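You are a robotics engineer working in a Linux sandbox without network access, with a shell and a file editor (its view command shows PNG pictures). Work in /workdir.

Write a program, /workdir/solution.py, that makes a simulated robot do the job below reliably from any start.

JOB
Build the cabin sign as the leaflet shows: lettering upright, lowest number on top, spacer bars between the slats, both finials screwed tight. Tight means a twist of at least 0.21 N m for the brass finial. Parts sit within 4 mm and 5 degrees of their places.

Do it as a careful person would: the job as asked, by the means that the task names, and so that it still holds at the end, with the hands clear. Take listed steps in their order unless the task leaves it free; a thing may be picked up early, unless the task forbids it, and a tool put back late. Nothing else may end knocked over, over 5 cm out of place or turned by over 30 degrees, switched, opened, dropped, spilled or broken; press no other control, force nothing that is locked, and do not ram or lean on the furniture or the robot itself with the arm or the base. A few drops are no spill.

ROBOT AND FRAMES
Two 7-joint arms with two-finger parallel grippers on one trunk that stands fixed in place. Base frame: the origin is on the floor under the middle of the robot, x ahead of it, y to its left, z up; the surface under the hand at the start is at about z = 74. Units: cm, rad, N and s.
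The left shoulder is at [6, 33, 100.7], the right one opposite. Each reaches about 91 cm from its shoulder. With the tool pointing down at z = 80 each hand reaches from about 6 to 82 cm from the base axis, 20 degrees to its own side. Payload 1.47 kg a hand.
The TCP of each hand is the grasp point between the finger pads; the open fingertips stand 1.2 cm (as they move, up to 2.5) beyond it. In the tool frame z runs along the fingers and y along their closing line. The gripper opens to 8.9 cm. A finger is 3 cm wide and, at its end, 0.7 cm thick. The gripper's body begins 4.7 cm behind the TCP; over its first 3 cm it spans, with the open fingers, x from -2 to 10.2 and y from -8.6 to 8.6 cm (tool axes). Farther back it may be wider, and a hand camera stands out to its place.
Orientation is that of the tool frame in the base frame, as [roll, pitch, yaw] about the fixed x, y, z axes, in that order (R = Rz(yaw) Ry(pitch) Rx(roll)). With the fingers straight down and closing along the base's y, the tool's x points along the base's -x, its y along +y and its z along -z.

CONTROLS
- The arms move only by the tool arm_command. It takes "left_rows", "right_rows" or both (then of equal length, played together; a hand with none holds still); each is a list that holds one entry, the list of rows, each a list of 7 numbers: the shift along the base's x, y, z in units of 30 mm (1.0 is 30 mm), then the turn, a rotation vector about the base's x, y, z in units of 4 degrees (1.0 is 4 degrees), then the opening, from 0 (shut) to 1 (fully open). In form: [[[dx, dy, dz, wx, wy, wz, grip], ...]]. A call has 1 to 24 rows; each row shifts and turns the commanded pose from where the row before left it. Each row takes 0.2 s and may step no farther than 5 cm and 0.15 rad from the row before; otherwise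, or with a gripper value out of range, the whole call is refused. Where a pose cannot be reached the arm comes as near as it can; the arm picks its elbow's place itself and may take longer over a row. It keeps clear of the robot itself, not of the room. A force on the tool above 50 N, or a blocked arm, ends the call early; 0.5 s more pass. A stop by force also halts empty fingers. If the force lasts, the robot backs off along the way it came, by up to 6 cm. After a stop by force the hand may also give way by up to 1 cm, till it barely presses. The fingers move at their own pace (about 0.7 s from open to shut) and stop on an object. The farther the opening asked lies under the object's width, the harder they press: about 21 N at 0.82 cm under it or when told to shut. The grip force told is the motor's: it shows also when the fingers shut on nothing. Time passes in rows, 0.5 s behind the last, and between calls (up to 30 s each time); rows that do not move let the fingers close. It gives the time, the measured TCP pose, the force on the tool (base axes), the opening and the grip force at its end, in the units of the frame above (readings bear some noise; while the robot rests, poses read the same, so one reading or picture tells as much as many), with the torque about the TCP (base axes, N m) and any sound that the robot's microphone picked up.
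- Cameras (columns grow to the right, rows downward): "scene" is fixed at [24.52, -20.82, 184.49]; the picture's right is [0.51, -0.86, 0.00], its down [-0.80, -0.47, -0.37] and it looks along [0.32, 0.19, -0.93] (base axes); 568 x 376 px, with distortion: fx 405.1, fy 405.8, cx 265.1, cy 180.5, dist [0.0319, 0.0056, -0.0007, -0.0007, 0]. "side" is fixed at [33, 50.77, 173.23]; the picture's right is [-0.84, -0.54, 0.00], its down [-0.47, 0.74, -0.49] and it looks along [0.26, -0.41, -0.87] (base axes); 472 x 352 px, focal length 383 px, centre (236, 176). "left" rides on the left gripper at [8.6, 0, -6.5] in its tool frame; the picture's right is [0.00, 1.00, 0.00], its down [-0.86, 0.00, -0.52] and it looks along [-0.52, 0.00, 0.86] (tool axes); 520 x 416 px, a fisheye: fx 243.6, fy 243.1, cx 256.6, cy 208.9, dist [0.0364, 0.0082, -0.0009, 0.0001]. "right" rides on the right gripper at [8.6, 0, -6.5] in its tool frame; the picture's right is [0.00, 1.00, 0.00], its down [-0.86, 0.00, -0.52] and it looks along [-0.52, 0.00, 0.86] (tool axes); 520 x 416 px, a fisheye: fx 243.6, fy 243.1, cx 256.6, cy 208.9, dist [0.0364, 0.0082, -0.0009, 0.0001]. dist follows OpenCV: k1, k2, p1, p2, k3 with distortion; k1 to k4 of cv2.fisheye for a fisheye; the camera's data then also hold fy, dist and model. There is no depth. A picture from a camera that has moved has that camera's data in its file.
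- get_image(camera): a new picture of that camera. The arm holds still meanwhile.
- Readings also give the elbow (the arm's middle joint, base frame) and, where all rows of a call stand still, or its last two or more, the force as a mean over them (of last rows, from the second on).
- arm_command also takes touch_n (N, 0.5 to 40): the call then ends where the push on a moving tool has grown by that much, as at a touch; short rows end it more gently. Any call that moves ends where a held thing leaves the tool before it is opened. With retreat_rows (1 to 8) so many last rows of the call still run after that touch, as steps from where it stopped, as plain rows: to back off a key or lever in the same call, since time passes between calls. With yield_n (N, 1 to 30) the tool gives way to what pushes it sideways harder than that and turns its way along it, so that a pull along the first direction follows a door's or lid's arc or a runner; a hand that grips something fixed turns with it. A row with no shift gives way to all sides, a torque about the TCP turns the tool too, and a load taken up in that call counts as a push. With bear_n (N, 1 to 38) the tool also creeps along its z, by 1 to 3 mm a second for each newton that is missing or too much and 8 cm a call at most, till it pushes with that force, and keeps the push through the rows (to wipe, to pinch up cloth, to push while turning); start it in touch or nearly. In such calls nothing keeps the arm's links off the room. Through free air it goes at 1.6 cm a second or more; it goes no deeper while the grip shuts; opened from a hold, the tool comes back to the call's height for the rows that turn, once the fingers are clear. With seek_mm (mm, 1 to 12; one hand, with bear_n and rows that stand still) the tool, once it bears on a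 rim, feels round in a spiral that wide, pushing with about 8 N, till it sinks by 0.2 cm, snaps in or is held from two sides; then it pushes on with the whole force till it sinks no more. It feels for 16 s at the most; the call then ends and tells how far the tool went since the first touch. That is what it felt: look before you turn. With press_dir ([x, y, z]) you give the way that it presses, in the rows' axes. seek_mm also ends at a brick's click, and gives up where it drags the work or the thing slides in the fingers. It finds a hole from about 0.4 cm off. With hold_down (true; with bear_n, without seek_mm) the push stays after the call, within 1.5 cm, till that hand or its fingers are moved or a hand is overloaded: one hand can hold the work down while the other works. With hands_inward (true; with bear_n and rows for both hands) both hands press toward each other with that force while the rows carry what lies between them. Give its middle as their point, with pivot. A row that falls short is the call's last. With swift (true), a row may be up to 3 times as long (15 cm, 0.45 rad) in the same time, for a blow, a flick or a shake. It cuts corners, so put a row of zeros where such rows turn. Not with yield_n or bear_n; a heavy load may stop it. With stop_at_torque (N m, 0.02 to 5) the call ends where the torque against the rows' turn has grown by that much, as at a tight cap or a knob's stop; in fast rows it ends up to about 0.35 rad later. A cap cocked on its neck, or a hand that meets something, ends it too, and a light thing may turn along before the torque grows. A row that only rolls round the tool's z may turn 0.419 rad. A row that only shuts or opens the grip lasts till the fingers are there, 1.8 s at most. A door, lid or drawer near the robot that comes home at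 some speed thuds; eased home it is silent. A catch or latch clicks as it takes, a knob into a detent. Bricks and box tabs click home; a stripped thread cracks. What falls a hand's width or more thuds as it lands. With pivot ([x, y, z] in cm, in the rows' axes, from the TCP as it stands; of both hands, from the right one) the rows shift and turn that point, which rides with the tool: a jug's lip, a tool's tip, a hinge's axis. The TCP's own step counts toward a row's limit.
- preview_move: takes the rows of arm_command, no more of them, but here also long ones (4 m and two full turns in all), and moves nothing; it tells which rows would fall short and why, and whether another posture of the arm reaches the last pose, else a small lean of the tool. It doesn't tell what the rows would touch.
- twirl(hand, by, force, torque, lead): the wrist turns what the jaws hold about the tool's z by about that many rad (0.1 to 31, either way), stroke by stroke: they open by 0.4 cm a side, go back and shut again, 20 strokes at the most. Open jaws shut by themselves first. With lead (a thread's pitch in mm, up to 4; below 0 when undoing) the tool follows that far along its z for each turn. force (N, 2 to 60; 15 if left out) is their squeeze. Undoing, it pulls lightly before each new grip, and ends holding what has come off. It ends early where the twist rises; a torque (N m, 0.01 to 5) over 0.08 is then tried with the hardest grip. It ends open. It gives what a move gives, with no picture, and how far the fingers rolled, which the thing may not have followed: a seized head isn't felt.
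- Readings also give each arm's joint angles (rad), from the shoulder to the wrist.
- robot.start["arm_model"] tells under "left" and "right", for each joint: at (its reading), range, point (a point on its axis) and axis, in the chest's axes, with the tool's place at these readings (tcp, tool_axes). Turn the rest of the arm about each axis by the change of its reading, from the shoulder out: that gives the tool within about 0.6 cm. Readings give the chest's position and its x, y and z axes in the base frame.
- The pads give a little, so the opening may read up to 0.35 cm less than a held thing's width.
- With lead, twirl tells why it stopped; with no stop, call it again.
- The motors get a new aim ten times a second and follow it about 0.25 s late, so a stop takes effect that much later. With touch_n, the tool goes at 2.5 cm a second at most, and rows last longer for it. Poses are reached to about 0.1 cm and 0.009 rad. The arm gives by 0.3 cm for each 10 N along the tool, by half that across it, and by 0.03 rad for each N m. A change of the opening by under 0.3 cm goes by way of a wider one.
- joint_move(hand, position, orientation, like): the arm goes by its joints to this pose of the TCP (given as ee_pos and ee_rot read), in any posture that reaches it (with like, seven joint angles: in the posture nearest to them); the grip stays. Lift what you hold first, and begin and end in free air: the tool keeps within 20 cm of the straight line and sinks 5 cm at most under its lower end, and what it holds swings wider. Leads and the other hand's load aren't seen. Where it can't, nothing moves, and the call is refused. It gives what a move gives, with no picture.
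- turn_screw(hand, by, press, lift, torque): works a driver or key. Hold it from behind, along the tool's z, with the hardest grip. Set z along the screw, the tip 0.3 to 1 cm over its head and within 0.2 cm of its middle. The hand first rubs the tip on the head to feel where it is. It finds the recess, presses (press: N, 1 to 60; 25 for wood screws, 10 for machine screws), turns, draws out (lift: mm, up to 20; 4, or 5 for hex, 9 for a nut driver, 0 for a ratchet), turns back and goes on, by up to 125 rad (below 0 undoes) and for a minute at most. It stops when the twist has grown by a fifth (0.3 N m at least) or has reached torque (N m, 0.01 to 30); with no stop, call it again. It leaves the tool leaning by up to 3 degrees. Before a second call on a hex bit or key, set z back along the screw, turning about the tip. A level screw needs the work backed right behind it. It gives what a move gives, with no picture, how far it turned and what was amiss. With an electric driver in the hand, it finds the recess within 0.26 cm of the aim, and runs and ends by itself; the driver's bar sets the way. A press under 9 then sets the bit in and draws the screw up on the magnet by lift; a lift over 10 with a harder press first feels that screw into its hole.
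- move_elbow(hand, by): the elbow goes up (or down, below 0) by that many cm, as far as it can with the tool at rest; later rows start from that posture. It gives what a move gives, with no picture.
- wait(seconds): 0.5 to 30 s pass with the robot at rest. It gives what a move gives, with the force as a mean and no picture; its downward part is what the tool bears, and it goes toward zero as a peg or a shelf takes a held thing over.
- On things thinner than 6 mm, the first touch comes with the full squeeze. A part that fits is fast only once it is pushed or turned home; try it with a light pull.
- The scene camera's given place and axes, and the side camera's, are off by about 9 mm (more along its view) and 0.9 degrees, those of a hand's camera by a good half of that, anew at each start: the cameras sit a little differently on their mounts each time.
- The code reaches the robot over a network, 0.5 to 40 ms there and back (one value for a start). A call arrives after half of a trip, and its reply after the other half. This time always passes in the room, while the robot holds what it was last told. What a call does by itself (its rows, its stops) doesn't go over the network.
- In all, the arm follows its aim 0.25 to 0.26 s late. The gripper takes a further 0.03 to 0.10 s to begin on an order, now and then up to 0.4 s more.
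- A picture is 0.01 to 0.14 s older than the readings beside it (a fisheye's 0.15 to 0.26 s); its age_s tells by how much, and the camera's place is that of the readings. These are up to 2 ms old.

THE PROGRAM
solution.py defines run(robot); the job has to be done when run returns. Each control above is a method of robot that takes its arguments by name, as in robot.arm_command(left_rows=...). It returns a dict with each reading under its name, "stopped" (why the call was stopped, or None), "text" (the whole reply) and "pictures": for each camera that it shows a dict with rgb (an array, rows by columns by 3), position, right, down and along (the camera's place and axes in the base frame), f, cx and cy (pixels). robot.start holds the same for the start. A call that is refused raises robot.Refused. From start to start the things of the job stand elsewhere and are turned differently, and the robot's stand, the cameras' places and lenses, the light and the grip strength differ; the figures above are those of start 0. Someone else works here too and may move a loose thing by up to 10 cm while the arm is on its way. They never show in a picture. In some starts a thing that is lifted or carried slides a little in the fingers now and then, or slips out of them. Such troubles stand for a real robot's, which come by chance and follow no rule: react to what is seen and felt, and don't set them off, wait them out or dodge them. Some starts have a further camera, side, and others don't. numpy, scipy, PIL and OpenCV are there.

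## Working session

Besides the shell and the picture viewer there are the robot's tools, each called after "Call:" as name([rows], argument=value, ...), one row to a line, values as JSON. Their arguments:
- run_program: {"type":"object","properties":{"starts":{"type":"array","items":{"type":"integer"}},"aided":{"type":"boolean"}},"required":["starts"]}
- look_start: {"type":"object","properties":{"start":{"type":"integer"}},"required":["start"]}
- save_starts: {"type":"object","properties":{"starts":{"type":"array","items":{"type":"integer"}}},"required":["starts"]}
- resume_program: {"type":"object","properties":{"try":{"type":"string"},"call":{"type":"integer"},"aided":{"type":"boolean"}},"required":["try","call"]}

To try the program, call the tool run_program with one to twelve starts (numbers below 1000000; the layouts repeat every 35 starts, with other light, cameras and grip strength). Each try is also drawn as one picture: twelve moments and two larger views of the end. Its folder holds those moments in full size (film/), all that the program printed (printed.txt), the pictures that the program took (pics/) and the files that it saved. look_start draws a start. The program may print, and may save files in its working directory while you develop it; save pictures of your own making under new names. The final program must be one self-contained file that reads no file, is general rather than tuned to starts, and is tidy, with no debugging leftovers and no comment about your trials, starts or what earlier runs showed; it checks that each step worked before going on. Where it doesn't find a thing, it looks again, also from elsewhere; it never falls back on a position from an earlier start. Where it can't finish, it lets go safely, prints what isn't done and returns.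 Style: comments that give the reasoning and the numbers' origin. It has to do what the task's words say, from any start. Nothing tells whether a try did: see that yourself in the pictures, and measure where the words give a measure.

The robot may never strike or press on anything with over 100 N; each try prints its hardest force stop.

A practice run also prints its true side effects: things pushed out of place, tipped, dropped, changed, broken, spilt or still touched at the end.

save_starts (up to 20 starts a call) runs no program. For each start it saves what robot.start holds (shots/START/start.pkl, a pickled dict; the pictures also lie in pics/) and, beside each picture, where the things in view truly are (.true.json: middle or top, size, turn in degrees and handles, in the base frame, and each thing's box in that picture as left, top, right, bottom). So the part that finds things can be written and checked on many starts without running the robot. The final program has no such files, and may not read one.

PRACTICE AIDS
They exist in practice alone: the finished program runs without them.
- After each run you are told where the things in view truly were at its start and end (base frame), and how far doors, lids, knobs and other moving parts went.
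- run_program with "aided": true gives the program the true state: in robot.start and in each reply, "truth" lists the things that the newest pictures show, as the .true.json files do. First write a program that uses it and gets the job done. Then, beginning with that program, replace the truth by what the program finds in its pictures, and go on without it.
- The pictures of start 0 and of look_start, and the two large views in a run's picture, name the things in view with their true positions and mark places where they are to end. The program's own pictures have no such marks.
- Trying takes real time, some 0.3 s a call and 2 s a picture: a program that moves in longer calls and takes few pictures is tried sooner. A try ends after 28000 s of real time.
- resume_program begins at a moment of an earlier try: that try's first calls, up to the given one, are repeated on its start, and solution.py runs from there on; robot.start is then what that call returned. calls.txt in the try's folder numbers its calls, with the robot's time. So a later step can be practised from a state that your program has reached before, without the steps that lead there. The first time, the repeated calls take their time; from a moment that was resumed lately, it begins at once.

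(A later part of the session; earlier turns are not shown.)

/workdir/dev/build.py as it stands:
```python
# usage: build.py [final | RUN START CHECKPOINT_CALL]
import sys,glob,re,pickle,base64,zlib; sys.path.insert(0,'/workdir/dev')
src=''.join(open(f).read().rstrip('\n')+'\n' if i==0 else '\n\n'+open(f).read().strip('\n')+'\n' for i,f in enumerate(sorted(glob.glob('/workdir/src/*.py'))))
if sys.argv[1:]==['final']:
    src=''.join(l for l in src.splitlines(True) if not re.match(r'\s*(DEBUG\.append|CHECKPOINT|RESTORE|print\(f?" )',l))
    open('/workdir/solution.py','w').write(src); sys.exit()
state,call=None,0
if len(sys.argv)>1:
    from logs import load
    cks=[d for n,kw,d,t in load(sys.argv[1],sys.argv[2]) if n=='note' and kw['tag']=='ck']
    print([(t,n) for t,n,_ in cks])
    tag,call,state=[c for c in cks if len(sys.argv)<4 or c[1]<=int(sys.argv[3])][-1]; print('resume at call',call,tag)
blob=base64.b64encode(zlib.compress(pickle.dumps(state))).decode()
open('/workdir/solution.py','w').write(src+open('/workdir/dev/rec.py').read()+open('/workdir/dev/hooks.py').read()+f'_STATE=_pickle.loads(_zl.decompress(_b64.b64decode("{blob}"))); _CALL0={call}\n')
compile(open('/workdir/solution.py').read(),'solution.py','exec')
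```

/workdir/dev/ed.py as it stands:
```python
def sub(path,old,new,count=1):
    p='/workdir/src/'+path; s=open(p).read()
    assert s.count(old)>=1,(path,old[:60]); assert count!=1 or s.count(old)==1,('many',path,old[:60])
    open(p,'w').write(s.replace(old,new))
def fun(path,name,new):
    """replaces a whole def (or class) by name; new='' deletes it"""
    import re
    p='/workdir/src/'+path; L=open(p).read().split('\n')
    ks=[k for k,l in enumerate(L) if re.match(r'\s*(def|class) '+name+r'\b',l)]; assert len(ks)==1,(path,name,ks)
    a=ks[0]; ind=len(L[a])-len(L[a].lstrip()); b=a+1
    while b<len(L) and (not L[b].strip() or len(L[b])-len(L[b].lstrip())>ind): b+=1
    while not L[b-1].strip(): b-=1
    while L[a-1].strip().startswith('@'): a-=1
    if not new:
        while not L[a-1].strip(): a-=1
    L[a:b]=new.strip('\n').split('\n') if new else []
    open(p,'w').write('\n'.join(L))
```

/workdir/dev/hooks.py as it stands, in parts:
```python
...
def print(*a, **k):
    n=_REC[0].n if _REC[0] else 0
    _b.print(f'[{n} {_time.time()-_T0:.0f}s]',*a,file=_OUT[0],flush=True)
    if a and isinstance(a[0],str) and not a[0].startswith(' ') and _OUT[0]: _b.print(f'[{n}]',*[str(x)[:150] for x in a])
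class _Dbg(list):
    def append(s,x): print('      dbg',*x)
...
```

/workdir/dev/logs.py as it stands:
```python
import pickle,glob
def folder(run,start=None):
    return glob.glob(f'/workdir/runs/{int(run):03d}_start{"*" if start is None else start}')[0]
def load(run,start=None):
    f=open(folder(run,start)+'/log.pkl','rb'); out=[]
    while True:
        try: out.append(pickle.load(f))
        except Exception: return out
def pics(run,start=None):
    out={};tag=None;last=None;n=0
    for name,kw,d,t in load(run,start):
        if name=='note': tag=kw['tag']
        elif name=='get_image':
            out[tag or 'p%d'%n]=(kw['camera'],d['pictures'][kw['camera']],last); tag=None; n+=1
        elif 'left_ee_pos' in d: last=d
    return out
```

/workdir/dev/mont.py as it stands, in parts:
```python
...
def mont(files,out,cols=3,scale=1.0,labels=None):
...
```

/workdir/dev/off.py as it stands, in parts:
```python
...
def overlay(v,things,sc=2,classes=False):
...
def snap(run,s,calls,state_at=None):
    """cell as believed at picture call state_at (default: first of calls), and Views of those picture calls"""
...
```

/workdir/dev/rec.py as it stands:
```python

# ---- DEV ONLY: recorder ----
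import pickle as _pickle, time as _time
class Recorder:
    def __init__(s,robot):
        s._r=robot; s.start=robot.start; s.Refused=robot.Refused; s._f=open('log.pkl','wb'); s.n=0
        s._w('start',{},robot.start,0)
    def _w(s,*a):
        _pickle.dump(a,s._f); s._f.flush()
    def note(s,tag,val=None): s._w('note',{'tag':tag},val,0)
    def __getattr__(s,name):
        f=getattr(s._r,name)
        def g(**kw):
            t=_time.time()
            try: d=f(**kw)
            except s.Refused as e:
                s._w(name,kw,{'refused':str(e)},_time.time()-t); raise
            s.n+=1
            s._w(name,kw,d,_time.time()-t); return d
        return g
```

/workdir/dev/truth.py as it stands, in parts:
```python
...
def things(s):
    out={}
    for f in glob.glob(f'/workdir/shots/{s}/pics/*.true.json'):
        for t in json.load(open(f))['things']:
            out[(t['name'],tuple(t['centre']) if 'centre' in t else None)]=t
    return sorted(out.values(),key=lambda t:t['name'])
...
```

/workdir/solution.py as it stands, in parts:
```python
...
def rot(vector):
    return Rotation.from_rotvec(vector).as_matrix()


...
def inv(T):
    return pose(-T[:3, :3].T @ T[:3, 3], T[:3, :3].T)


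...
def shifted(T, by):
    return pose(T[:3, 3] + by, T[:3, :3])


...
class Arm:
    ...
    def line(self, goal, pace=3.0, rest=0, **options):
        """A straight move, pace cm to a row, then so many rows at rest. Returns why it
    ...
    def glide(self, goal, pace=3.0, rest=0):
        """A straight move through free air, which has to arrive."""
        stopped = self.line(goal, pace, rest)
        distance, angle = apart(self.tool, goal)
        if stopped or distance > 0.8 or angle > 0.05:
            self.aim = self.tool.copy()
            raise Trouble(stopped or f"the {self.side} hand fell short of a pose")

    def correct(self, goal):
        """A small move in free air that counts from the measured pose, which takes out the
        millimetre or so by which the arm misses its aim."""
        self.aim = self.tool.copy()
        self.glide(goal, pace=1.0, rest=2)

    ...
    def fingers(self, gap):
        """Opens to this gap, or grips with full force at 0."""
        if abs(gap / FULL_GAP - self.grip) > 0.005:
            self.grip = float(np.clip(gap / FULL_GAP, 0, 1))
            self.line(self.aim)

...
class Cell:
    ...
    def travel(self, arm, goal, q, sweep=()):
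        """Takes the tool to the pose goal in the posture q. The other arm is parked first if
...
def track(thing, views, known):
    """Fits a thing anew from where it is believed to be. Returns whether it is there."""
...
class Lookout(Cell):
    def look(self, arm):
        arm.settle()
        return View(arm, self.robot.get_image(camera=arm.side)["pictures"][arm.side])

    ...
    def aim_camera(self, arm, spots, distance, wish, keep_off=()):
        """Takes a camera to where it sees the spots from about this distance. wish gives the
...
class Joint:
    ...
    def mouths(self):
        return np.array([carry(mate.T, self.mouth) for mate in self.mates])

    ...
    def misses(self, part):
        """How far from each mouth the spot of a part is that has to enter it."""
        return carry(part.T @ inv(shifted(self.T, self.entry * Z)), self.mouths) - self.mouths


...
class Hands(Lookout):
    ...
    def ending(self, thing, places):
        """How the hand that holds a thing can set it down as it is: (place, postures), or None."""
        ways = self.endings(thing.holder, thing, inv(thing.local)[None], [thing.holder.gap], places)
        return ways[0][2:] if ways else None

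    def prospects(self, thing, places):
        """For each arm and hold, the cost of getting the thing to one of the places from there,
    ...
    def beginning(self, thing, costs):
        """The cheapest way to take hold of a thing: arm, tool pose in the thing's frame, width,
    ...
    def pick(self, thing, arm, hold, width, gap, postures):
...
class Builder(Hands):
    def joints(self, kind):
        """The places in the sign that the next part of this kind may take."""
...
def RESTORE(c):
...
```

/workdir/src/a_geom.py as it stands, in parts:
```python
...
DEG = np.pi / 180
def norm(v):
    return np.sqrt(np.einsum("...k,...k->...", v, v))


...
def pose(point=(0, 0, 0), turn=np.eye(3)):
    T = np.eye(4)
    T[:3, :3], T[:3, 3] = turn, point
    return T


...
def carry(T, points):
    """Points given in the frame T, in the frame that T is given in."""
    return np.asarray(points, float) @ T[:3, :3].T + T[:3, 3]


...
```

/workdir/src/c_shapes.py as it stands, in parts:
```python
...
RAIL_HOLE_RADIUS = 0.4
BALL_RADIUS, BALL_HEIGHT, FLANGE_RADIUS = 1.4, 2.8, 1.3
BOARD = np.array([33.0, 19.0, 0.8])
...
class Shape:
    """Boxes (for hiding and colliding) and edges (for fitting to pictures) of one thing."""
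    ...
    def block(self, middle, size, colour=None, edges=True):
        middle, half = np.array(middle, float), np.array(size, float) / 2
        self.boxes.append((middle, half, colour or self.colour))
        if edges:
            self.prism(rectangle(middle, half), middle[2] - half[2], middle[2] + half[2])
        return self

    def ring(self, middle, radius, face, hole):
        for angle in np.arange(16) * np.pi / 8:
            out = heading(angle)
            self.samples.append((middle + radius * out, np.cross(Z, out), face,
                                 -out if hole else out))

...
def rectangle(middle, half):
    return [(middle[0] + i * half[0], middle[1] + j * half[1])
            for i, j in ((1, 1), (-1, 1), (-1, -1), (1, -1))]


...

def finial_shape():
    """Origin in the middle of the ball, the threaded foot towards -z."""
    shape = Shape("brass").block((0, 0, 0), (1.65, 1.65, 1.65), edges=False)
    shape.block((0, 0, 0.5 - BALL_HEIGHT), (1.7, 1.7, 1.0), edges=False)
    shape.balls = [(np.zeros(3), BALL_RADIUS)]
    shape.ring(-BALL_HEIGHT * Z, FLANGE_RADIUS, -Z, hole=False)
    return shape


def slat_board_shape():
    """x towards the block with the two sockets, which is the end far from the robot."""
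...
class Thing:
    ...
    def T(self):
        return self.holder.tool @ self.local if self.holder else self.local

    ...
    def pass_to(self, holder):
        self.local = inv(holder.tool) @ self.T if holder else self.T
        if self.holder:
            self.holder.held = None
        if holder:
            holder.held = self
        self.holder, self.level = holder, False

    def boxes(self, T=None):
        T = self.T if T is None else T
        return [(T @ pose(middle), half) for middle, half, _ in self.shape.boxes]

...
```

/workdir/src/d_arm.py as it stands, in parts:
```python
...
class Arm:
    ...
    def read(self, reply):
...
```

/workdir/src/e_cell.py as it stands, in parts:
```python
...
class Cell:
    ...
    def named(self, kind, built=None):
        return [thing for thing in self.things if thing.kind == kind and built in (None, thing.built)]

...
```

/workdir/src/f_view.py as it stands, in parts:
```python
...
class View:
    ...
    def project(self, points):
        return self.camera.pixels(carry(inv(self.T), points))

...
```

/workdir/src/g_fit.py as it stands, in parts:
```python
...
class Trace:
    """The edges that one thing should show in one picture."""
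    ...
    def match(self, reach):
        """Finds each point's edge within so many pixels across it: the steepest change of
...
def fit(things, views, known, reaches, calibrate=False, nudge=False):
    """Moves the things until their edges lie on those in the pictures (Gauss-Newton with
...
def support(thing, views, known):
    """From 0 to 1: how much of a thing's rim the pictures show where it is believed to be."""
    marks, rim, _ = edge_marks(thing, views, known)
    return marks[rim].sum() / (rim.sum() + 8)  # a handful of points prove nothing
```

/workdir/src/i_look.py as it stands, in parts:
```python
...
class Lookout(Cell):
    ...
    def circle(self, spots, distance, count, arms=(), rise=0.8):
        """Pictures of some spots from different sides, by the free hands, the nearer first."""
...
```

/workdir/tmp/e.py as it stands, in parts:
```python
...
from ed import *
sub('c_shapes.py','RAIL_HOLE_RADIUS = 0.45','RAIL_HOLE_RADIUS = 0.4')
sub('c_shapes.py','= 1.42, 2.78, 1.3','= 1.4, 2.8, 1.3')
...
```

View /workdir/tmp/a.png

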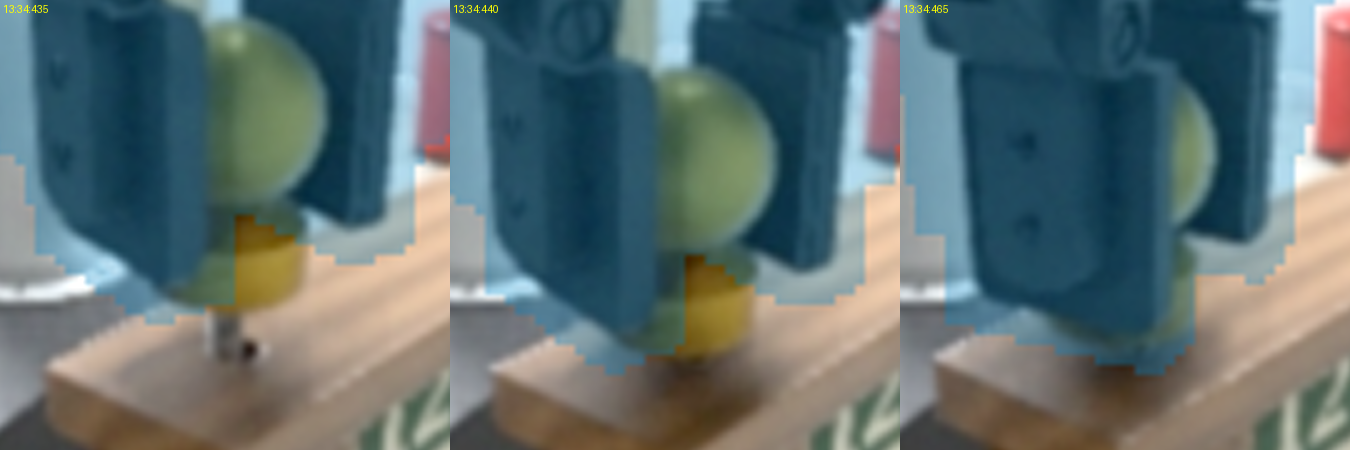

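```bash
cd /workdir/dev && export OMP_NUM_THREADS=1; grep get_image ../runs/012_start34/calls.txt | awk '$1>413{printf $1" "}'; echo; grep get_image ../runs/013_start34/calls.txt | awk '$1>413{printf $1" "}'; echo; cat > ../tmp/fin.py <<'E'
exec(open('/workdir/dev/off.py').read())
def mk(R,H,r,h):
    s=Shape("brass").block((0,0,0),(1.65,)*3,edges=False); s.block((0,0,h/2-H),(1.4*r,1.4*r,h),edges=False)
    s.balls=[(np.zeros(3),R)]; s.ring(-H*Z,r,-Z,hole=False); s.rods=[((z-H)*Z,r) for z in np.linspace(.15,h-.15,4)]
    return s
sets=[snap(12,34,[419,423,426],426),snap(13,34,[418],418)]
for R,H,r in [(1.4,2.8,1.3),(1.44,2.76,1.2),(1.44,2.76,1.1),(1.44,2.76,1.15),(1.46,2.76,1.15),(1.44,2.7,1.15),(1.44,2.82,1.15)]:
  out=[]
  for cell,views in sets[:1]:
    for f in cell.named('finial'):
        f.shape=mk(R,H,r,1.0); f.local=pose([*f.T[:2,3],74.8+H]); f.level=True
    fit(cell.named('finial'),views,cell.things,(4,2.5,2,1.5),nudge=True)
    for f in cell.named('finial'):
        for v in views:
            t=Trace(v,f,cell.things); t.match(2.5); m=((t.found-t.uv)*t.across).sum(1)*norm(v.eye-f.T[:3,3])/243
            g=[t.points[:,2]>-1.5,(t.points[:,2]<-1.5)&(t.points[:,2]>-H+.05),t.points[:,2]<-H+.05]
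            out.append([(np.sum(m[k]*t.weight[k]),t.weight[k].sum()) for k in g])
  o=np.array(out).sum(0); print(R,H,r,np.round(o[:,0]/o[:,1],3).tolist(),o[:,1],[round(support(f,views,cell.things),2) for f in cell.named('finial')],[f.T[:3,3] for f in cell.named('finial')])
print([v.n for v in views])
E
python ../tmp/fin.py
```

```text
419 423 426 435 437 440 443 446 450 
418 429 431 434 435 439 440 444 445 449 450 454 455 459 460 464 465 469 470 
1.4 2.8 1.3 [0.012, -0.014, nan] [140.69  44.79   0.  ] [np.float64(0.81), np.float64(0.8)] [array([68.84, 45.75, 77.6 ]), array([68.58, 39.5 , 77.6 ])]
1.44 2.76 1.2 [-0.017, 0.057, nan] [143.4   45.45   0.  ] [np.float64(0.77), np.float64(0.75)] [array([68.85, 45.77, 77.56]), array([68.56, 39.51, 77.56])]
1.44 2.76 1.1 [-0.018, 0.118, nan] [140.85  37.74   0.  ] [np.float64(0.71), np.float64(0.68)] [array([68.85, 45.76, 77.56]), array([68.57, 39.5 , 77.56])]
1.44 2.76 1.15 [-0.018, 0.097, nan] [139.92  45.27   0.  ] [np.float64(0.73), np.float64(0.71)] [array([68.86, 45.77, 77.56]), array([68.58, 39.5 , 77.56])]
1.46 2.76 1.15 [-0.035, 0.095, nan] [139.77  44.9    0.  ] [np.float64(0.71), np.float64(0.67)] [array([68.86, 45.76, 77.56]), array([68.58, 39.49, 77.56])]
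1.44 2.7 1.15 [-0.008, 0.106, nan] [141.97  44.6    0.  ] [np.float64(0.74), np.float64(0.72)] [array([68.89, 45.78, 77.5 ]), array([68.61, 39.49, 77.5 ])]
1.44 2.82 1.15 [-0.028, 0.093, nan] [140.72  44.1    0.  ] [np.float64(0.73), np.float64(0.71)] [array([68.83, 45.75, 77.62]), array([68.54, 39.52, 77.62])]
[419, 423, 426]/workdir/dev/../tmp/fin.py:18: RuntimeWarning: invalid value encountered in divide
  o=np.array(out).sum(0); print(R,H,r,np.round(o[:,0]/o[:,1],3).tolist(),o[:,1],[round(support(f,views,cell.things),2) for f in cell.named('finial')],[f.T[:3,3] for f in cell.named('finial')])
```

```bash
cd /workdir/dev && export OMP_NUM_THREADS=1; python - <<'E'
from ed import *
sub('c_shapes.py','BALL_RADIUS, BALL_HEIGHT, FLANGE_RADIUS = 1.4, 2.8, 1.3','BALL_RADIUS, BALL_HEIGHT, FOOT_RADIUS = 1.42, 2.78, 1.27  # of the finial')
fun('c_shapes.py','finial_shape','''
def finial_shape():
    """Origin in the middle of the ball, the threaded foot, 1 cm high, towards -z."""
    shape = Shape("brass").block((0, 0, 0), (1.65, 1.65, 1.65), edges=False)
    shape.block((0, 0, 0.5 - BALL_HEIGHT), (1.7, 1.7, 1.0), edges=False)
    shape.balls = [(np.zeros(3), BALL_RADIUS)]
    shape.rods = [((z - BALL_HEIGHT) * Z, FOOT_RADIUS) for z in (0.2, 0.5, 0.8)]
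    shape.ring(-BALL_HEIGHT * Z, FOOT_RADIUS, -Z, hole=False)
    return shape
''')
E
cat > ../tmp/fin2.py <<'E'
exec(open('/workdir/dev/off.py').read())
ims=[];lab=[]
for run,calls in ((12,[435]),(12,[437]),(12,[440]),(13,[429,431]),(13,[434,435]),(13,[439,440])):
    cell,views=snap(run,34,calls); f=cell.left.held; post=min(cell.named('post'),key=lambda p:p.T[1,3])
    b=f.local.copy(); pb=carry(post.T,11.3*Z)
    for mode in (0,1):
        f.local=b.copy()
        if mode:
            _s=stiffness
            def stiffness(t): return np.r_[1,1e3,30,3e3,3e3,1e6] if t is f else _s(t)
        fit([f,post],views,cell.things,(4,2.5,2,1.5),nudge=True)
        if mode: stiffness=_s
        print(run,calls,mode,f.local[:3,3],f.local[:3,2]/DEG,'foot',carry(f.local,-BALL_HEIGHT*Z),'miss',carry(f.T,-BALL_HEIGHT*Z)-carry(post.T,11.3*Z),'stud',carry(post.T,11.3*Z),round(support(f,views,cell.things),2))
    v=views[0]; u=np.round(v.project(carry(f.T,-2*Z))).astype(int); w=70; sc=3
    ims.append(overlay(v,cell.things,sc).crop(tuple(np.r_[u-w,u+w]*sc))); lab.append(str(calls))
mont(ims,'/workdir/tmp/a.png',3,1,lab)
E
python ../tmp/fin2.py
```

```text
12 [435] 0 [0.2  0.08 0.26] [  2.08   1.15 -57.25] foot [0.1  0.03 3.03] miss [ 0.21 -0.03  2.48] stud [42.93 -6.09 98.  ] 0.38
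12 [435] 1 [0.01 0.08 0.42] [ -0.29  -0.18 -57.29] foot [0.02 0.09 3.2 ] miss [ 0.17 -0.11  2.32] stud [42.92 -6.1  98.  ] 0.36
12 [437] 0 [0.2  0.08 0.26] [  1.1    0.59 -57.28] foot [0.14 0.05 3.04] miss [-0.05  0.11  0.68] stud [42.94 -6.11 98.  ] 0.31
12 [437] 1 [0.   0.09 0.42] [ -0.32  -0.18 -57.29] foot [0.02 0.1  3.2 ] miss [-0.15  0.03  0.52] stud [42.93 -6.11 98.  ] 0.3
12 [440] 0 [0.2  0.08 0.25] [  1.19   0.64 -57.28] foot [0.14 0.05 3.03] miss [0.08 0.03 0.28] stud [42.95 -6.1  98.  ] 0.32
12 [440] 1 [0.01 0.08 0.41] [ -0.32  -0.2  -57.29] foot [0.02 0.09 3.19] miss [-0.02 -0.05  0.12] stud [42.94 -6.1  98.  ] 0.32
13 [429, 431] 0 [0.19 0.04 0.47] [  1.66   1.22 -57.26] foot [ 0.11 -0.02  3.25] miss [ 0.05 -0.09  2.36] stud [43.06 -6.   98.  ] 0.57
13 [429, 431] 1 [0.13 0.   0.52] [  0.44   0.23 -57.29] foot [ 0.11 -0.01  3.3 ] miss [ 0.06 -0.12  2.31] stud [43.04 -5.98 98.  ] 0.55
13 [434, 435] 0 [0.2  0.04 0.47] [  2.19   1.53 -57.23] foot [ 0.09 -0.03  3.25] miss [ 0.07 -0.04  0.5 ] stud [43.05 -5.98 98.  ] 0.49
13 [434, 435] 1 [0.13 0.   0.53] [  0.38   0.23 -57.29] foot [ 0.11 -0.01  3.31] miss [ 0.09 -0.09  0.44] stud [43.04 -5.97 98.  ] 0.47
13 [439, 440] 0 [0.2  0.04 0.48] [  1.83   1.32 -57.25] foot [ 0.11 -0.02  3.25] miss [ 0.08  0.02 -0.24] stud [43.08 -6.11 98.  ] 0.45
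13 [439, 440] 1 [0.13 0.   0.54] [  0.4    0.19 -57.29] foot [ 0.11 -0.01  3.32] miss [ 0.09 -0.02 -0.3 ] stud [43.07 -6.09 98.  ] 0.46
```

View /workdir/tmp/a.png

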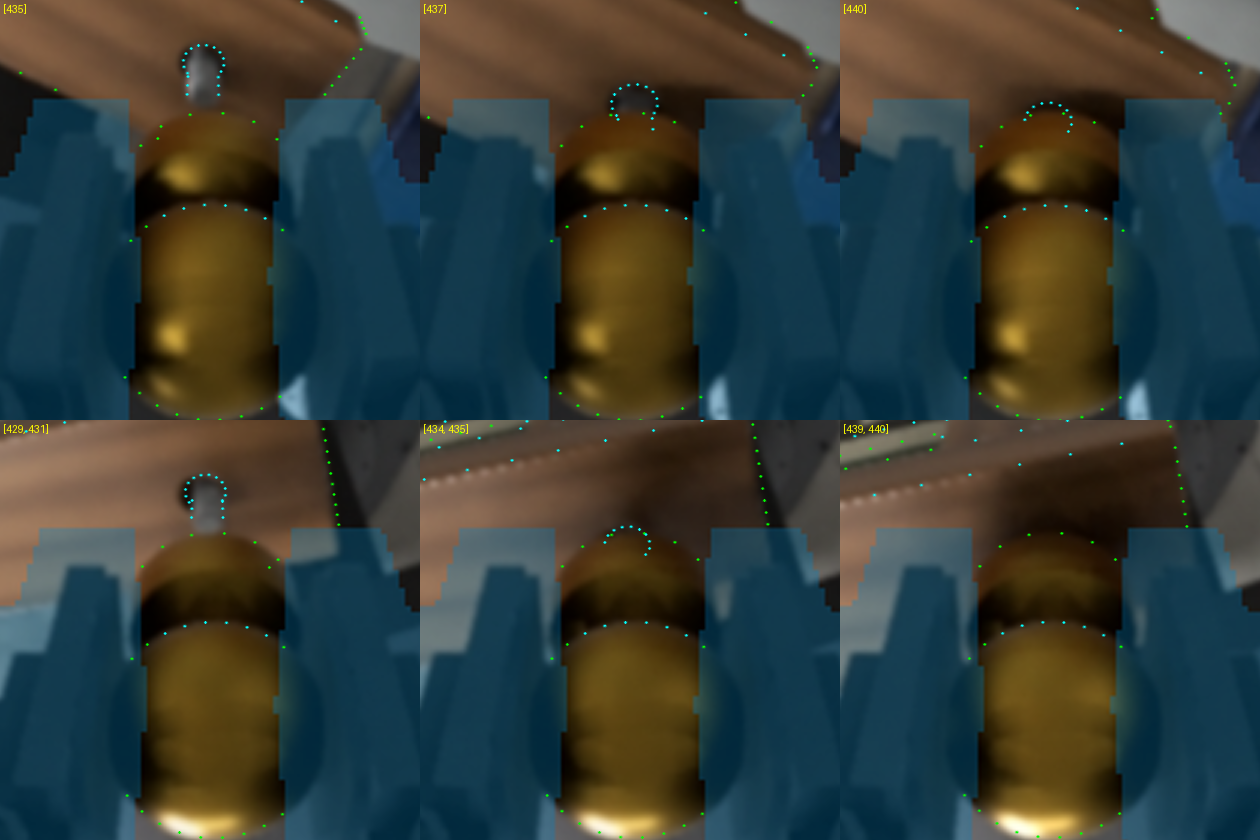

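```bash
cd /workdir && sed -i 's/= 1.42, 2.78, 1.27/= 1.45, 2.75, 1.27/' src/c_shapes.py && python dev/build.py 11 34 413 && cat >> solution.py <<'E'
def _run(r):
    c=Builder(r); RESTORE(c)
    f=min(c.named('finial'),key=lambda t:t.T[1,3]); L=c.left; R=c.right
    def tr(d):
        return [(t['name'][:7],t['centre'],t['yaw'],t['tilt']) for t in d.get('truth',[]) if ('finial' in t['name'] or 'post' in t['name']) and norm(np.array(t['centre'][:2])-L.tool[:2,3])<6]
    def show(tag,d=None):
        if d: print(' ',tag,{k:v for k,v in d.items() if k not in('truth','pictures','text') and k[:4] not in('righ','left','ches')},L.force,L.moment)
        c.look(R); d=L.call('wait',seconds=1)
        print(' ',tag,j.misses(f),L.force,L.moment,L.gap,L.q[6],tr(d))
    js=c.joints('finial'); c.pick(f,*c.beginning(f,c.prospects(f,js))); print(' gap',L.gap,f.local[:3,3])
    j,q=c.ending(f,js)
    turn=2.8-q[0][6]; q[:,6]+=turn; j.local=j.local@pose(turn=rot(turn*Z))
    over=lambda h:shifted(j.T@inv(f.local),h*Z)
    c.travel(L,over(j.hover),q[1],q)
    swept = [box for qq in np.linspace(*q, 4) for box in L.boxes(qq)]+[(pose(j.mouths[0]+11*Z),np.array([11,11,4]))]
    c.aim_camera(R,np.vstack([j.mouths + rise * Z for rise in (-1, 0.5, 1)]),20,lambda o:6*o[:,2],swept)
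    v=[c.look(L),c.look(R)]; track(j.mates[0],v,c.things)
    L.correct(over(j.entry+.6)); L.correct(over(j.entry+.3)); show('above')
    for dx in (0,.12,-.12,.24,-.24):
        L.correct(shifted(over(j.entry+.3),dx*L.tool[:3,0]))
        s=L.line(shifted(over(0),dx*L.tool[:3,0]),pace=.1,touch_n=3); print(' touch',dx,j.misses(f))
        if j.misses(f)[0,2]<-.25: break
    row=[0,0,0,0,0,-.3/4/DEG,0]
    d=L.call('arm_command',left_rows=[[[0]*7]*3],bear_n=4); show('bear',d)
    d=L.call('arm_command',left_rows=[[row]*18],bear_n=4,stop_at_torque=.15); show('turn',d)
    L.aim=L.tool.copy(); L.line(shifted(L.aim,.3*Z),pace=.1); show('pull')
    L.line(shifted(L.aim,-.3*Z),pace=.1); show('back')
    for k in range(3):
        d=L.call('twirl',hand='left',by=31,torque=.3,lead=1.0); show('twirl',d); print(' ',d['text'][-150:])
        if d['stopped']: break
    L.aim=L.tool.copy(); L.grip=.4; L.fingers(0); show('shut')
    for k in range(4):
        d=L.call('arm_command',left_rows=[[[0,0,0,0,0,-.02/4/DEG,0]]*3]); show('more',d)
        if abs(L.moment[2])>.26: break
    L.aim=L.tool.copy(); L.fingers(5); show('open'); f.pass_to(None); L.glide(shifted(L.aim,6*Z)); c.look(L)
E
```

```text
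[('post', 45), ('post', 78), ('blue', 110), ('spacer', 143), ('red', 178), ('spacer', 222), ('black', 256), ('spacer', 313), ('green', 346), ('rail', 379), ('finial', 413)]
resume at call 413 finial
```

Call:
resume_program(try="011_start34", call=413, aided=true)

```text
start 34: the program ran to its end; ended at 825 s after 57 calls; force stops 0; side effects: none; picture: runs/014_start34/film.png
truly, at the start (base frame, cm): sign plinth middle [45.5, 6.7, 75.8], turned 79.0 degrees; grooved post middle [76.4, -4.3, 85.3], turned 157.0 degrees; grooved post middle [73.3, 4.8, 75.7], turned -114.0 degrees; blue name slat middle [52.3, -25.0, 76.6], turned -180.0 degrees; spacer bar middle [52.5, 47.3, 76.2], turned 178.0 degrees; red name slat middle [52.3, -15.8, 76.6], turned -180.0 degrees; spacer bar middle [52.3, 43.8, 76.2], turned 178.0 degrees; black name slat middle [58.5, -35.7, 75.0], turned 170.0 degrees; spacer bar middle [52.2, 40.2, 76.2], turned 178.0 degrees; green name slat middle [52.3, -20.4, 76.6], turned -180.0 degrees; top rail middle [55.4, 34.2, 76.2], turned 178.0 degrees; brass finial middle [68.9, 45.7, 76.9], turned 88.0 degrees; brass finial middle [68.6, 39.5, 76.9], turned 88.0 degrees; spacer board middle [55.7, 40.0, 74.8], turned -92.0 degrees; slat board middle [55.8, -22.7, 75.5], turned -90.0 degrees; cabin sign leaflet middle [85.5, 39.3, 87.3], turned -86.0 degrees
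truly, at the end (base frame, cm): sign plinth middle [45.5, 6.7, 75.8], turned 79.0 degrees; grooved post middle [47.9, 19.5, 86.7], turned -100.0 degrees; grooved post middle [43.1, -6.1, 86.7], turned 77.0 degrees; blue name slat middle [45.6, 6.8, 79.4], turned -101.0 degrees; spacer bar middle [45.5, 6.7, 91.4], turned 79.0 degrees; red name slat middle [45.5, 6.7, 84.2], turned -101.0 degrees; spacer bar middle [45.5, 6.7, 86.6], turned -101.0 degrees; black name slat middle [45.5, 6.8, 89.0], turned 79.0 degrees; spacer bar middle [45.6, 6.7, 81.8], turned -101.0 degrees; green name slat middle [45.6, 6.8, 93.8], turned -101.0 degrees; top rail middle [45.6, 6.6, 96.4], turned 79.0 degrees; brass finial middle [68.9, 45.7, 76.9], turned 88.0 degrees; brass finial middle [43.1, -6.1, 99.1], turned -109.0 degrees; slat board middle [55.8, -22.7, 75.5], turned -90.0 degrees
[470] end; cpu 10 s, wall 234 s
```

```bash
cd /workdir; grep -v dbg runs/014_start34/out.txt | sed 's/  */ /g' | cut -c1-330
```

```text
[423 16s] gap 2.82 [0.05 0. 0.68]
[435 46s] above [[0.13 0.01 0.26]] [ 0.05 0.04 -0.94] [ 0. -0.01 -0.02] 2.82 2.793 [('grooved', [43.2, -6.1, 86.7], 79.0, 0), ('brass f', [43.3, -6.0, 100.3], -87.0, 1)]
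[437 50s] touch 0 [[ 0.02 -0.08 -0.39]]
[438 52s] bear {'stopped': None, 'clock': 657.6} [-0.91 0.36 2.36] [-0.03 0.12 0. ]
[440 55s] bear [[ 0.09 -0.1 -0.38]] [-0.83 0.41 3.4 ] [-0.02 0.12 -0.01] 2.82 2.791 [('grooved', [43.2, -6.1, 86.7], 79.0, 0), ('brass f', [43.2, -6.1, 99.7], -87.0, 0)]
[441 63s] turn {'stopped': None, 'clock': 663.3} [-0.7 0.9 3.3] [0.01 0.06 0.04]
[443 66s] turn [[ 0.07 -0.06 -0.49]] [-0.37 0.26 2.85] [-0.01 0.01 0.01] 2.82 -2.531 [('grooved', [43.2, -6.1, 86.7], 79.0, 0), ('brass f', [43.2, -6.1, 99.6], -36.0, 0)]
[446 70s] pull [[ 0.07 -0.04 -0.48]] [-0.16 0.06 -2.56] [-0.01 0.02 -0.01] 2.82 -2.527 [('grooved', [43.2, -6.1, 86.7], 79.0, 0), ('brass f', [43.2, -6.1, 99.6], -36.0, 0)]
[449 75s] back [[ 0.05 -0.12 -0.49]] [-0.17 0.38 2.37] [ 0.02 -0.01 0.02] 2.82 -2.525 [('grooved', [43.1, -6.1, 86.7], 79.0, 0), ('brass f', [43.1, -6.1, 99.6], -36.0, 0)]
[450 135s] twirl {'stopped': None, 'clock': 729.2, 'fingers rolled': 15.882, 'strokes': 6} [ 0.06 0.13 -0.13] [-0.02 -0.01 -0.02]
[452 137s] twirl [[ 0.02 0.03 -0.71]] [ 0.07 -0.02 -0.13] [ 0.03 0. -0.02] 4.19 -2.707 [('grooved', [43.1, -6.1, 86.7], 76.0, 0), ('brass f', [43.1, -6.1, 99.4], 134.0, 0)]
[452 137s] , -36.18, 122.37]
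chest position: [0.0, -0.0, 100.7]
chest axes: [[1.0, 0.0, 0.0], [0.0, 1.0, 0.0], [0.0, 0.0, 1.0]]
fingers rolled: 15.882
strokes: 6
[453 192s] twirl {'stopped': None, 'clock': 790.1, 'fingers rolled': 15.708, 'strokes': 6} [-0.09 -0.31 0.05] [ 0.01 -0.02 -0.04]
[455 194s] twirl [[-0.11 0.19 -0.73]] [-0.02 0.03 -0.09] [ 0.02 -0.02 -0.01] 4.19 -2.705 [('grooved', [43.1, -6.1, 86.7], 77.0, 0), ('brass f', [43.1, -6.1, 99.1], -45.0, 0)]
[455 194s] , -35.99, 122.29]
chest position: [0.0, -0.0, 100.7]
chest axes: [[1.0, 0.0, 0.0], [0.0, 1.0, 0.0], [0.0, 0.0, 1.0]]
fingers rolled: 15.708
strokes: 6
[456 217s] twirl {'stopped': 'the twist at the wrist rose to the torque asked for', 'clock': 813.4, 'fingers rolled': 0.733, 'strokes': 2} [ 0.09 -0.01 0.19] [0.01 0.01 0.02]
[458 219s] twirl [[-0.21 -0.02 -0.69]] [0.09 0.08 0.02] [-0.03 0.01 0.02] 4.19 0.351 [('grooved', [43.1, -6.1, 86.7], 77.0, 0), ('brass f', [43.1, -6.1, 99.1], -107.0, 0)]
[458 219s] xes: [[1.0, 0.0, 0.0], [0.0, 1.0, 0.0], [0.0, 0.0, 1.0]]
fingers rolled: 0.733
strokes: 2
stopped: the twist at the wrist rose to the torque asked for
[461 223s] shut [[-0.2 -0.01 -0.68]] [0.57 0.66 0.3 ] [-0.01 0.06 0. ] 2.8 0.351 [('grooved', [43.1, -6.1, 86.7], 77.0, 0), ('brass f', [43.1, -6.1, 99.1], -107.0, 0)]
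[462 226s] more {'stopped': None, 'clock': 818.8} [-0.5 -2.4 -0.4] [-0.04 0.01 0.4 ]
[464 228s] more [[-0.22 -0.02 -0.68]] [-0.63 -2.52 0.07] [-0.07 0. 0.29] 2.8 0.295 [('grooved', [43.1, -6.1, 86.7], 76.0, 0), ('brass f', [43.0, -6.1, 99.1], -109.0, 0)]
[467 231s] open [[-0.15 0.06 -0.67]] [ 0.22 0. -0.13] [-0.01 -0.03 0. ] 5.01 0.284 [('grooved', [43.1, -6.1, 86.7], 77.0, 0), ('brass f', [43.1, -6.1, 99.1], -109.0, 0)]
[470 234s] end; cpu 10 s, wall 234 s
```

```bash
cd /workdir/dev && cat truth.py fake.py; cat ../tmp/lay.py; grep -h -i "side eff" ../runs/00[3-7]*/*.txt | cut -c1-300 | head
```

```text
import json,glob
def things(s):
    out={}
    for f in glob.glob(f'/workdir/shots/{s}/pics/*.true.json'):
        for t in json.load(open(f))['things']:
            out[(t['name'],tuple(t['centre']) if 'centre' in t else None)]=t
    return sorted(out.values(),key=lambda t:t['name'])
if __name__=='__main__':
    import sys
    for s in sys.argv[1:]:
        print('--',s)
        for t in things(s):
            print('  ',*[v for k,v in t.items() if k!='box'])
# kinematic stand-in for the robot (dev only)
import pickle as _pk
from truth import things as TT
class Fake:
    class Refused(Exception): pass
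    def __init__(s,k):
        s.start=_pk.load(open(f'/workdir/shots/{k}/start.pkl','rb')); s.start['truth']=TT(k); s.d=dict(s.start); s.n=0
    def joint_move(s,hand,position,orientation,like):
        s.n+=1; s.d.update({hand+'_ee_pos':position,hand+'_ee_rot':orientation,hand+'_joint angles':like}); return dict(s.d,pictures={})
    def wait(s,seconds): return dict(s.d,pictures={})
    def get_image(s,camera): return dict(s.d,pictures={})
    def arm_command(s,left_rows=None,right_rows=None,**kw):
        for hand,rows in(('left',left_rows),('right',right_rows)):
            if not rows: continue
            T=pose(s.d[hand+'_ee_pos'],Rotation.from_euler('xyz',s.d[hand+'_ee_rot']).as_matrix()); q=np.array(s.d[hand+'_joint angles'])
            ch=Chain(s.start['arm_model'][hand],pose(s.start['chest position']))
            for r in rows[0]:
                T=pose(T[:3,3]+3*np.array(r[:3]),rot(np.array(r[3:6])*4*DEG)@T[:3,:3]); q=ch.solve(T,q)[0][0]
            s.d.update({hand+'_ee_pos':T[:3,3],hand+'_ee_rot':Rotation.from_matrix(T[:3,:3]).as_euler('xyz'),hand+'_joint angles':q})
        return dict(s.d,pictures={})
import sys; sys.path.insert(0,'/workdir/dev')
from truth import things
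import numpy as np
for t in things(1): print(t)
for s in range(35):
    T=things(s)
    def g(n): return ' '.join('(%.0f,%.0f,%.0f|%s)'%(*t['centre'],int(t.get('turn',t.get('turn_deg',t.get('yaw',0))) or 0)) for t in T if t['name']==n)
    print(s,'P',g('sign plinth'),'post',g('grooved post'),'rail',g('top rail'),'fin',g('brass finial'))
```

```bash
cd /workdir/dev && cat > ../tmp/plan.py <<'E'
import sys; sys.path.insert(0,'/workdir/dev')
from truth import things
import numpy as np, cv2
S=4.2
def P(x,y): return (int((62-y)*S),int((98-x)*S))
ims=[]
for s in map(int,sys.argv[1:]):
    T=things(s); im=np.full((int(82*S),int(124*S),3),255,np.uint8)
    for y in (33,-33): cv2.circle(im,P(6,y),int(66*S),(200,200,200),1)
    m=np.mean([t['centre'] for t in T if 'board' in t['name']],0)
    cv2.line(im,P(m[0]-21,62),P(m[0]-21,-62),(0,0,0),1)
    cv2.rectangle(im,P(m[0]+31,m[1]+14),P(m[0]+60,m[1]-46),(255,200,0),1)
    for t in sorted(T,key=lambda t:t['centre'][2]-9*('board' in t['name'])):
        sz=sorted(t['size'])[::-1]; yaw=t['yaw']; n=t['name']
        a,b=t['size'][:2]
        if 'post' in n and t['tilt']>45: a,b=22.6,3.4
        c,sn=np.cos(np.radians(yaw)),np.sin(np.radians(yaw))
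        pts=[P(t['centre'][0]+i*a/2*c-j*b/2*sn,t['centre'][1]+i*a/2*sn+j*b/2*c) for i,j in((1,1),(1,-1),(-1,-1),(-1,1))]
        col=(0,0,255) if 'plinth' in n else (0,150,0) if 'post' in n else (255,0,0) if 'rail' in n else (90,90,90)
        cv2.polylines(im,[np.array(pts)],True,col,1,cv2.LINE_AA)
        if 'plinth' in n:
            e=[np.array(t['centre'][:2])+k*13*np.array([c,sn]) for k in(1,-1)]
            for p in e: cv2.circle(im,P(*p),4,col,1)
    cv2.putText(im,str(s),(4,18),0,.6,(0,0,0),2); im[-1]=0; im[:,-1]=0; ims.append(im)
while len(ims)%3: ims.append(ims[0]*0)
cv2.imwrite('/workdir/tmp/a.png',np.vstack([np.hstack(ims[i:i+3]) for i in range(0,len(ims),3)]))
E
python - <<'E'
import sys; sys.path.insert(0,'/workdir/dev')
from truth import things
import numpy as np
for s in range(35):
    t=[t for t in things(s) if 'plinth' in t['name']][0]; c,sn=np.cos(np.radians(t['yaw'])),np.sin(np.radians(t['yaw']))
    e=[np.array(t['centre'][:2])+k*13*np.array([c,sn]) for k in(1,0,-1)]
    print(s,t['centre'][:2],t['yaw'],[[int(np.hypot(*(p-(6,y)))) for p in e] for y in (33,-33)],end=' | ' if s%2==0 else '\n')
E
python ../tmp/plan.py 0 5 6 11 12 13 14 16 21 33 7 26
```

```text
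0 [66.9, 3.7] -80.0 [[75, 67, 60], [67, 71, 76]] | 1 [48.1, 5.2] -25.0 [[63, 50, 37], [63, 56, 53]]
2 [50.8, 5.5] 33.0 [[59, 52, 48], [71, 59, 46]] | 3 [32.4, -6.9] -98.0 [[58, 47, 39], [27, 37, 48]]
4 [57.3, -6.2] -173.0 [[56, 64, 74], [45, 57, 70]] | 5 [63.9, -1.7] 3.0 [[78, 67, 57], [77, 65, 54]]
6 [63.4, 8.1] 73.0 [[62, 62, 65], [81, 70, 60]] | 7 [60.2, 1.1] -83.0 [[71, 62, 55], [59, 64, 70]]
8 [60.9, -10.5] -1.0 [[80, 70, 60], [71, 59, 47]] | 9 [58.3, -0.8] -91.0 [[70, 62, 56], [55, 61, 69]]
10 [54.9, 2.7] -68.0 [[68, 57, 47], [58, 60, 64]] | 11 [65.2, 4.2] -92.0 [[72, 65, 61], [63, 69, 77]]
12 [67.2, 7.4] 82.0 [[64, 66, 70], [82, 73, 65]] | 13 [69.4, 7.4] 5.0 [[80, 68, 57], [86, 75, 63]]
14 [69.8, 11.3] -4.0 [[80, 67, 54], [88, 77, 68]] | 15 [57.2, -0.3] -92.0 [[68, 61, 55], [54, 60, 68]]
16 [64.6, 5.5] 179.0 [[53, 64, 76], [59, 70, 81]] | 17 [49.8, 10.1] 15.0 [[59, 49, 40], [73, 61, 50]]
18 [48.4, 3.7] -1.0 [[62, 51, 41], [66, 56, 47]] | 19 [53.2, -7.8] 54.0 [[62, 62, 64], [65, 53, 42]]
20 [40.7, -6.4] -103.0 [[60, 52, 46], [34, 43, 54]] | 21 [69.9, 7.6] -86.0 [[75, 68, 64], [70, 75, 82]]
22 [50.0, 4.3] 81.0 [[48, 52, 59], [68, 57, 48]] | 23 [51.5, 9.3] 20.0 [[60, 51, 43], [74, 62, 50]]
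24 [59.1, 4.4] -155.0 [[53, 60, 68], [52, 64, 77]] | 25 [50.8, -8.4] -146.0 [[59, 61, 65], [38, 51, 64]]
26 [58.1, 13.9] -16.0 [[68, 55, 42], [77, 70, 64]] | 27 [33.8, -3.2] -99.0 [[55, 45, 37], [30, 40, 52]]
28 [39.6, 6.6] 171.0 [[32, 42, 54], [46, 51, 59]] | 29 [58.7, 0.1] -48.0 [[74, 62, 49], [65, 62, 61]]
30 [55.0, 8.8] 63.0 [[56, 54, 56], [76, 64, 52]] | 31 [47.5, 7.1] -171.0 [[40, 48, 59], [47, 57, 68]]
32 [60.7, 6.8] -160.0 [[52, 60, 70], [55, 67, 80]] | 33 [67.5, 14.7] 68.0 [[66, 64, 64], [89, 77, 66]]
34 [45.5, 6.7] 79.0 [[44, 47, 53], [67, 56, 45]] | 
```

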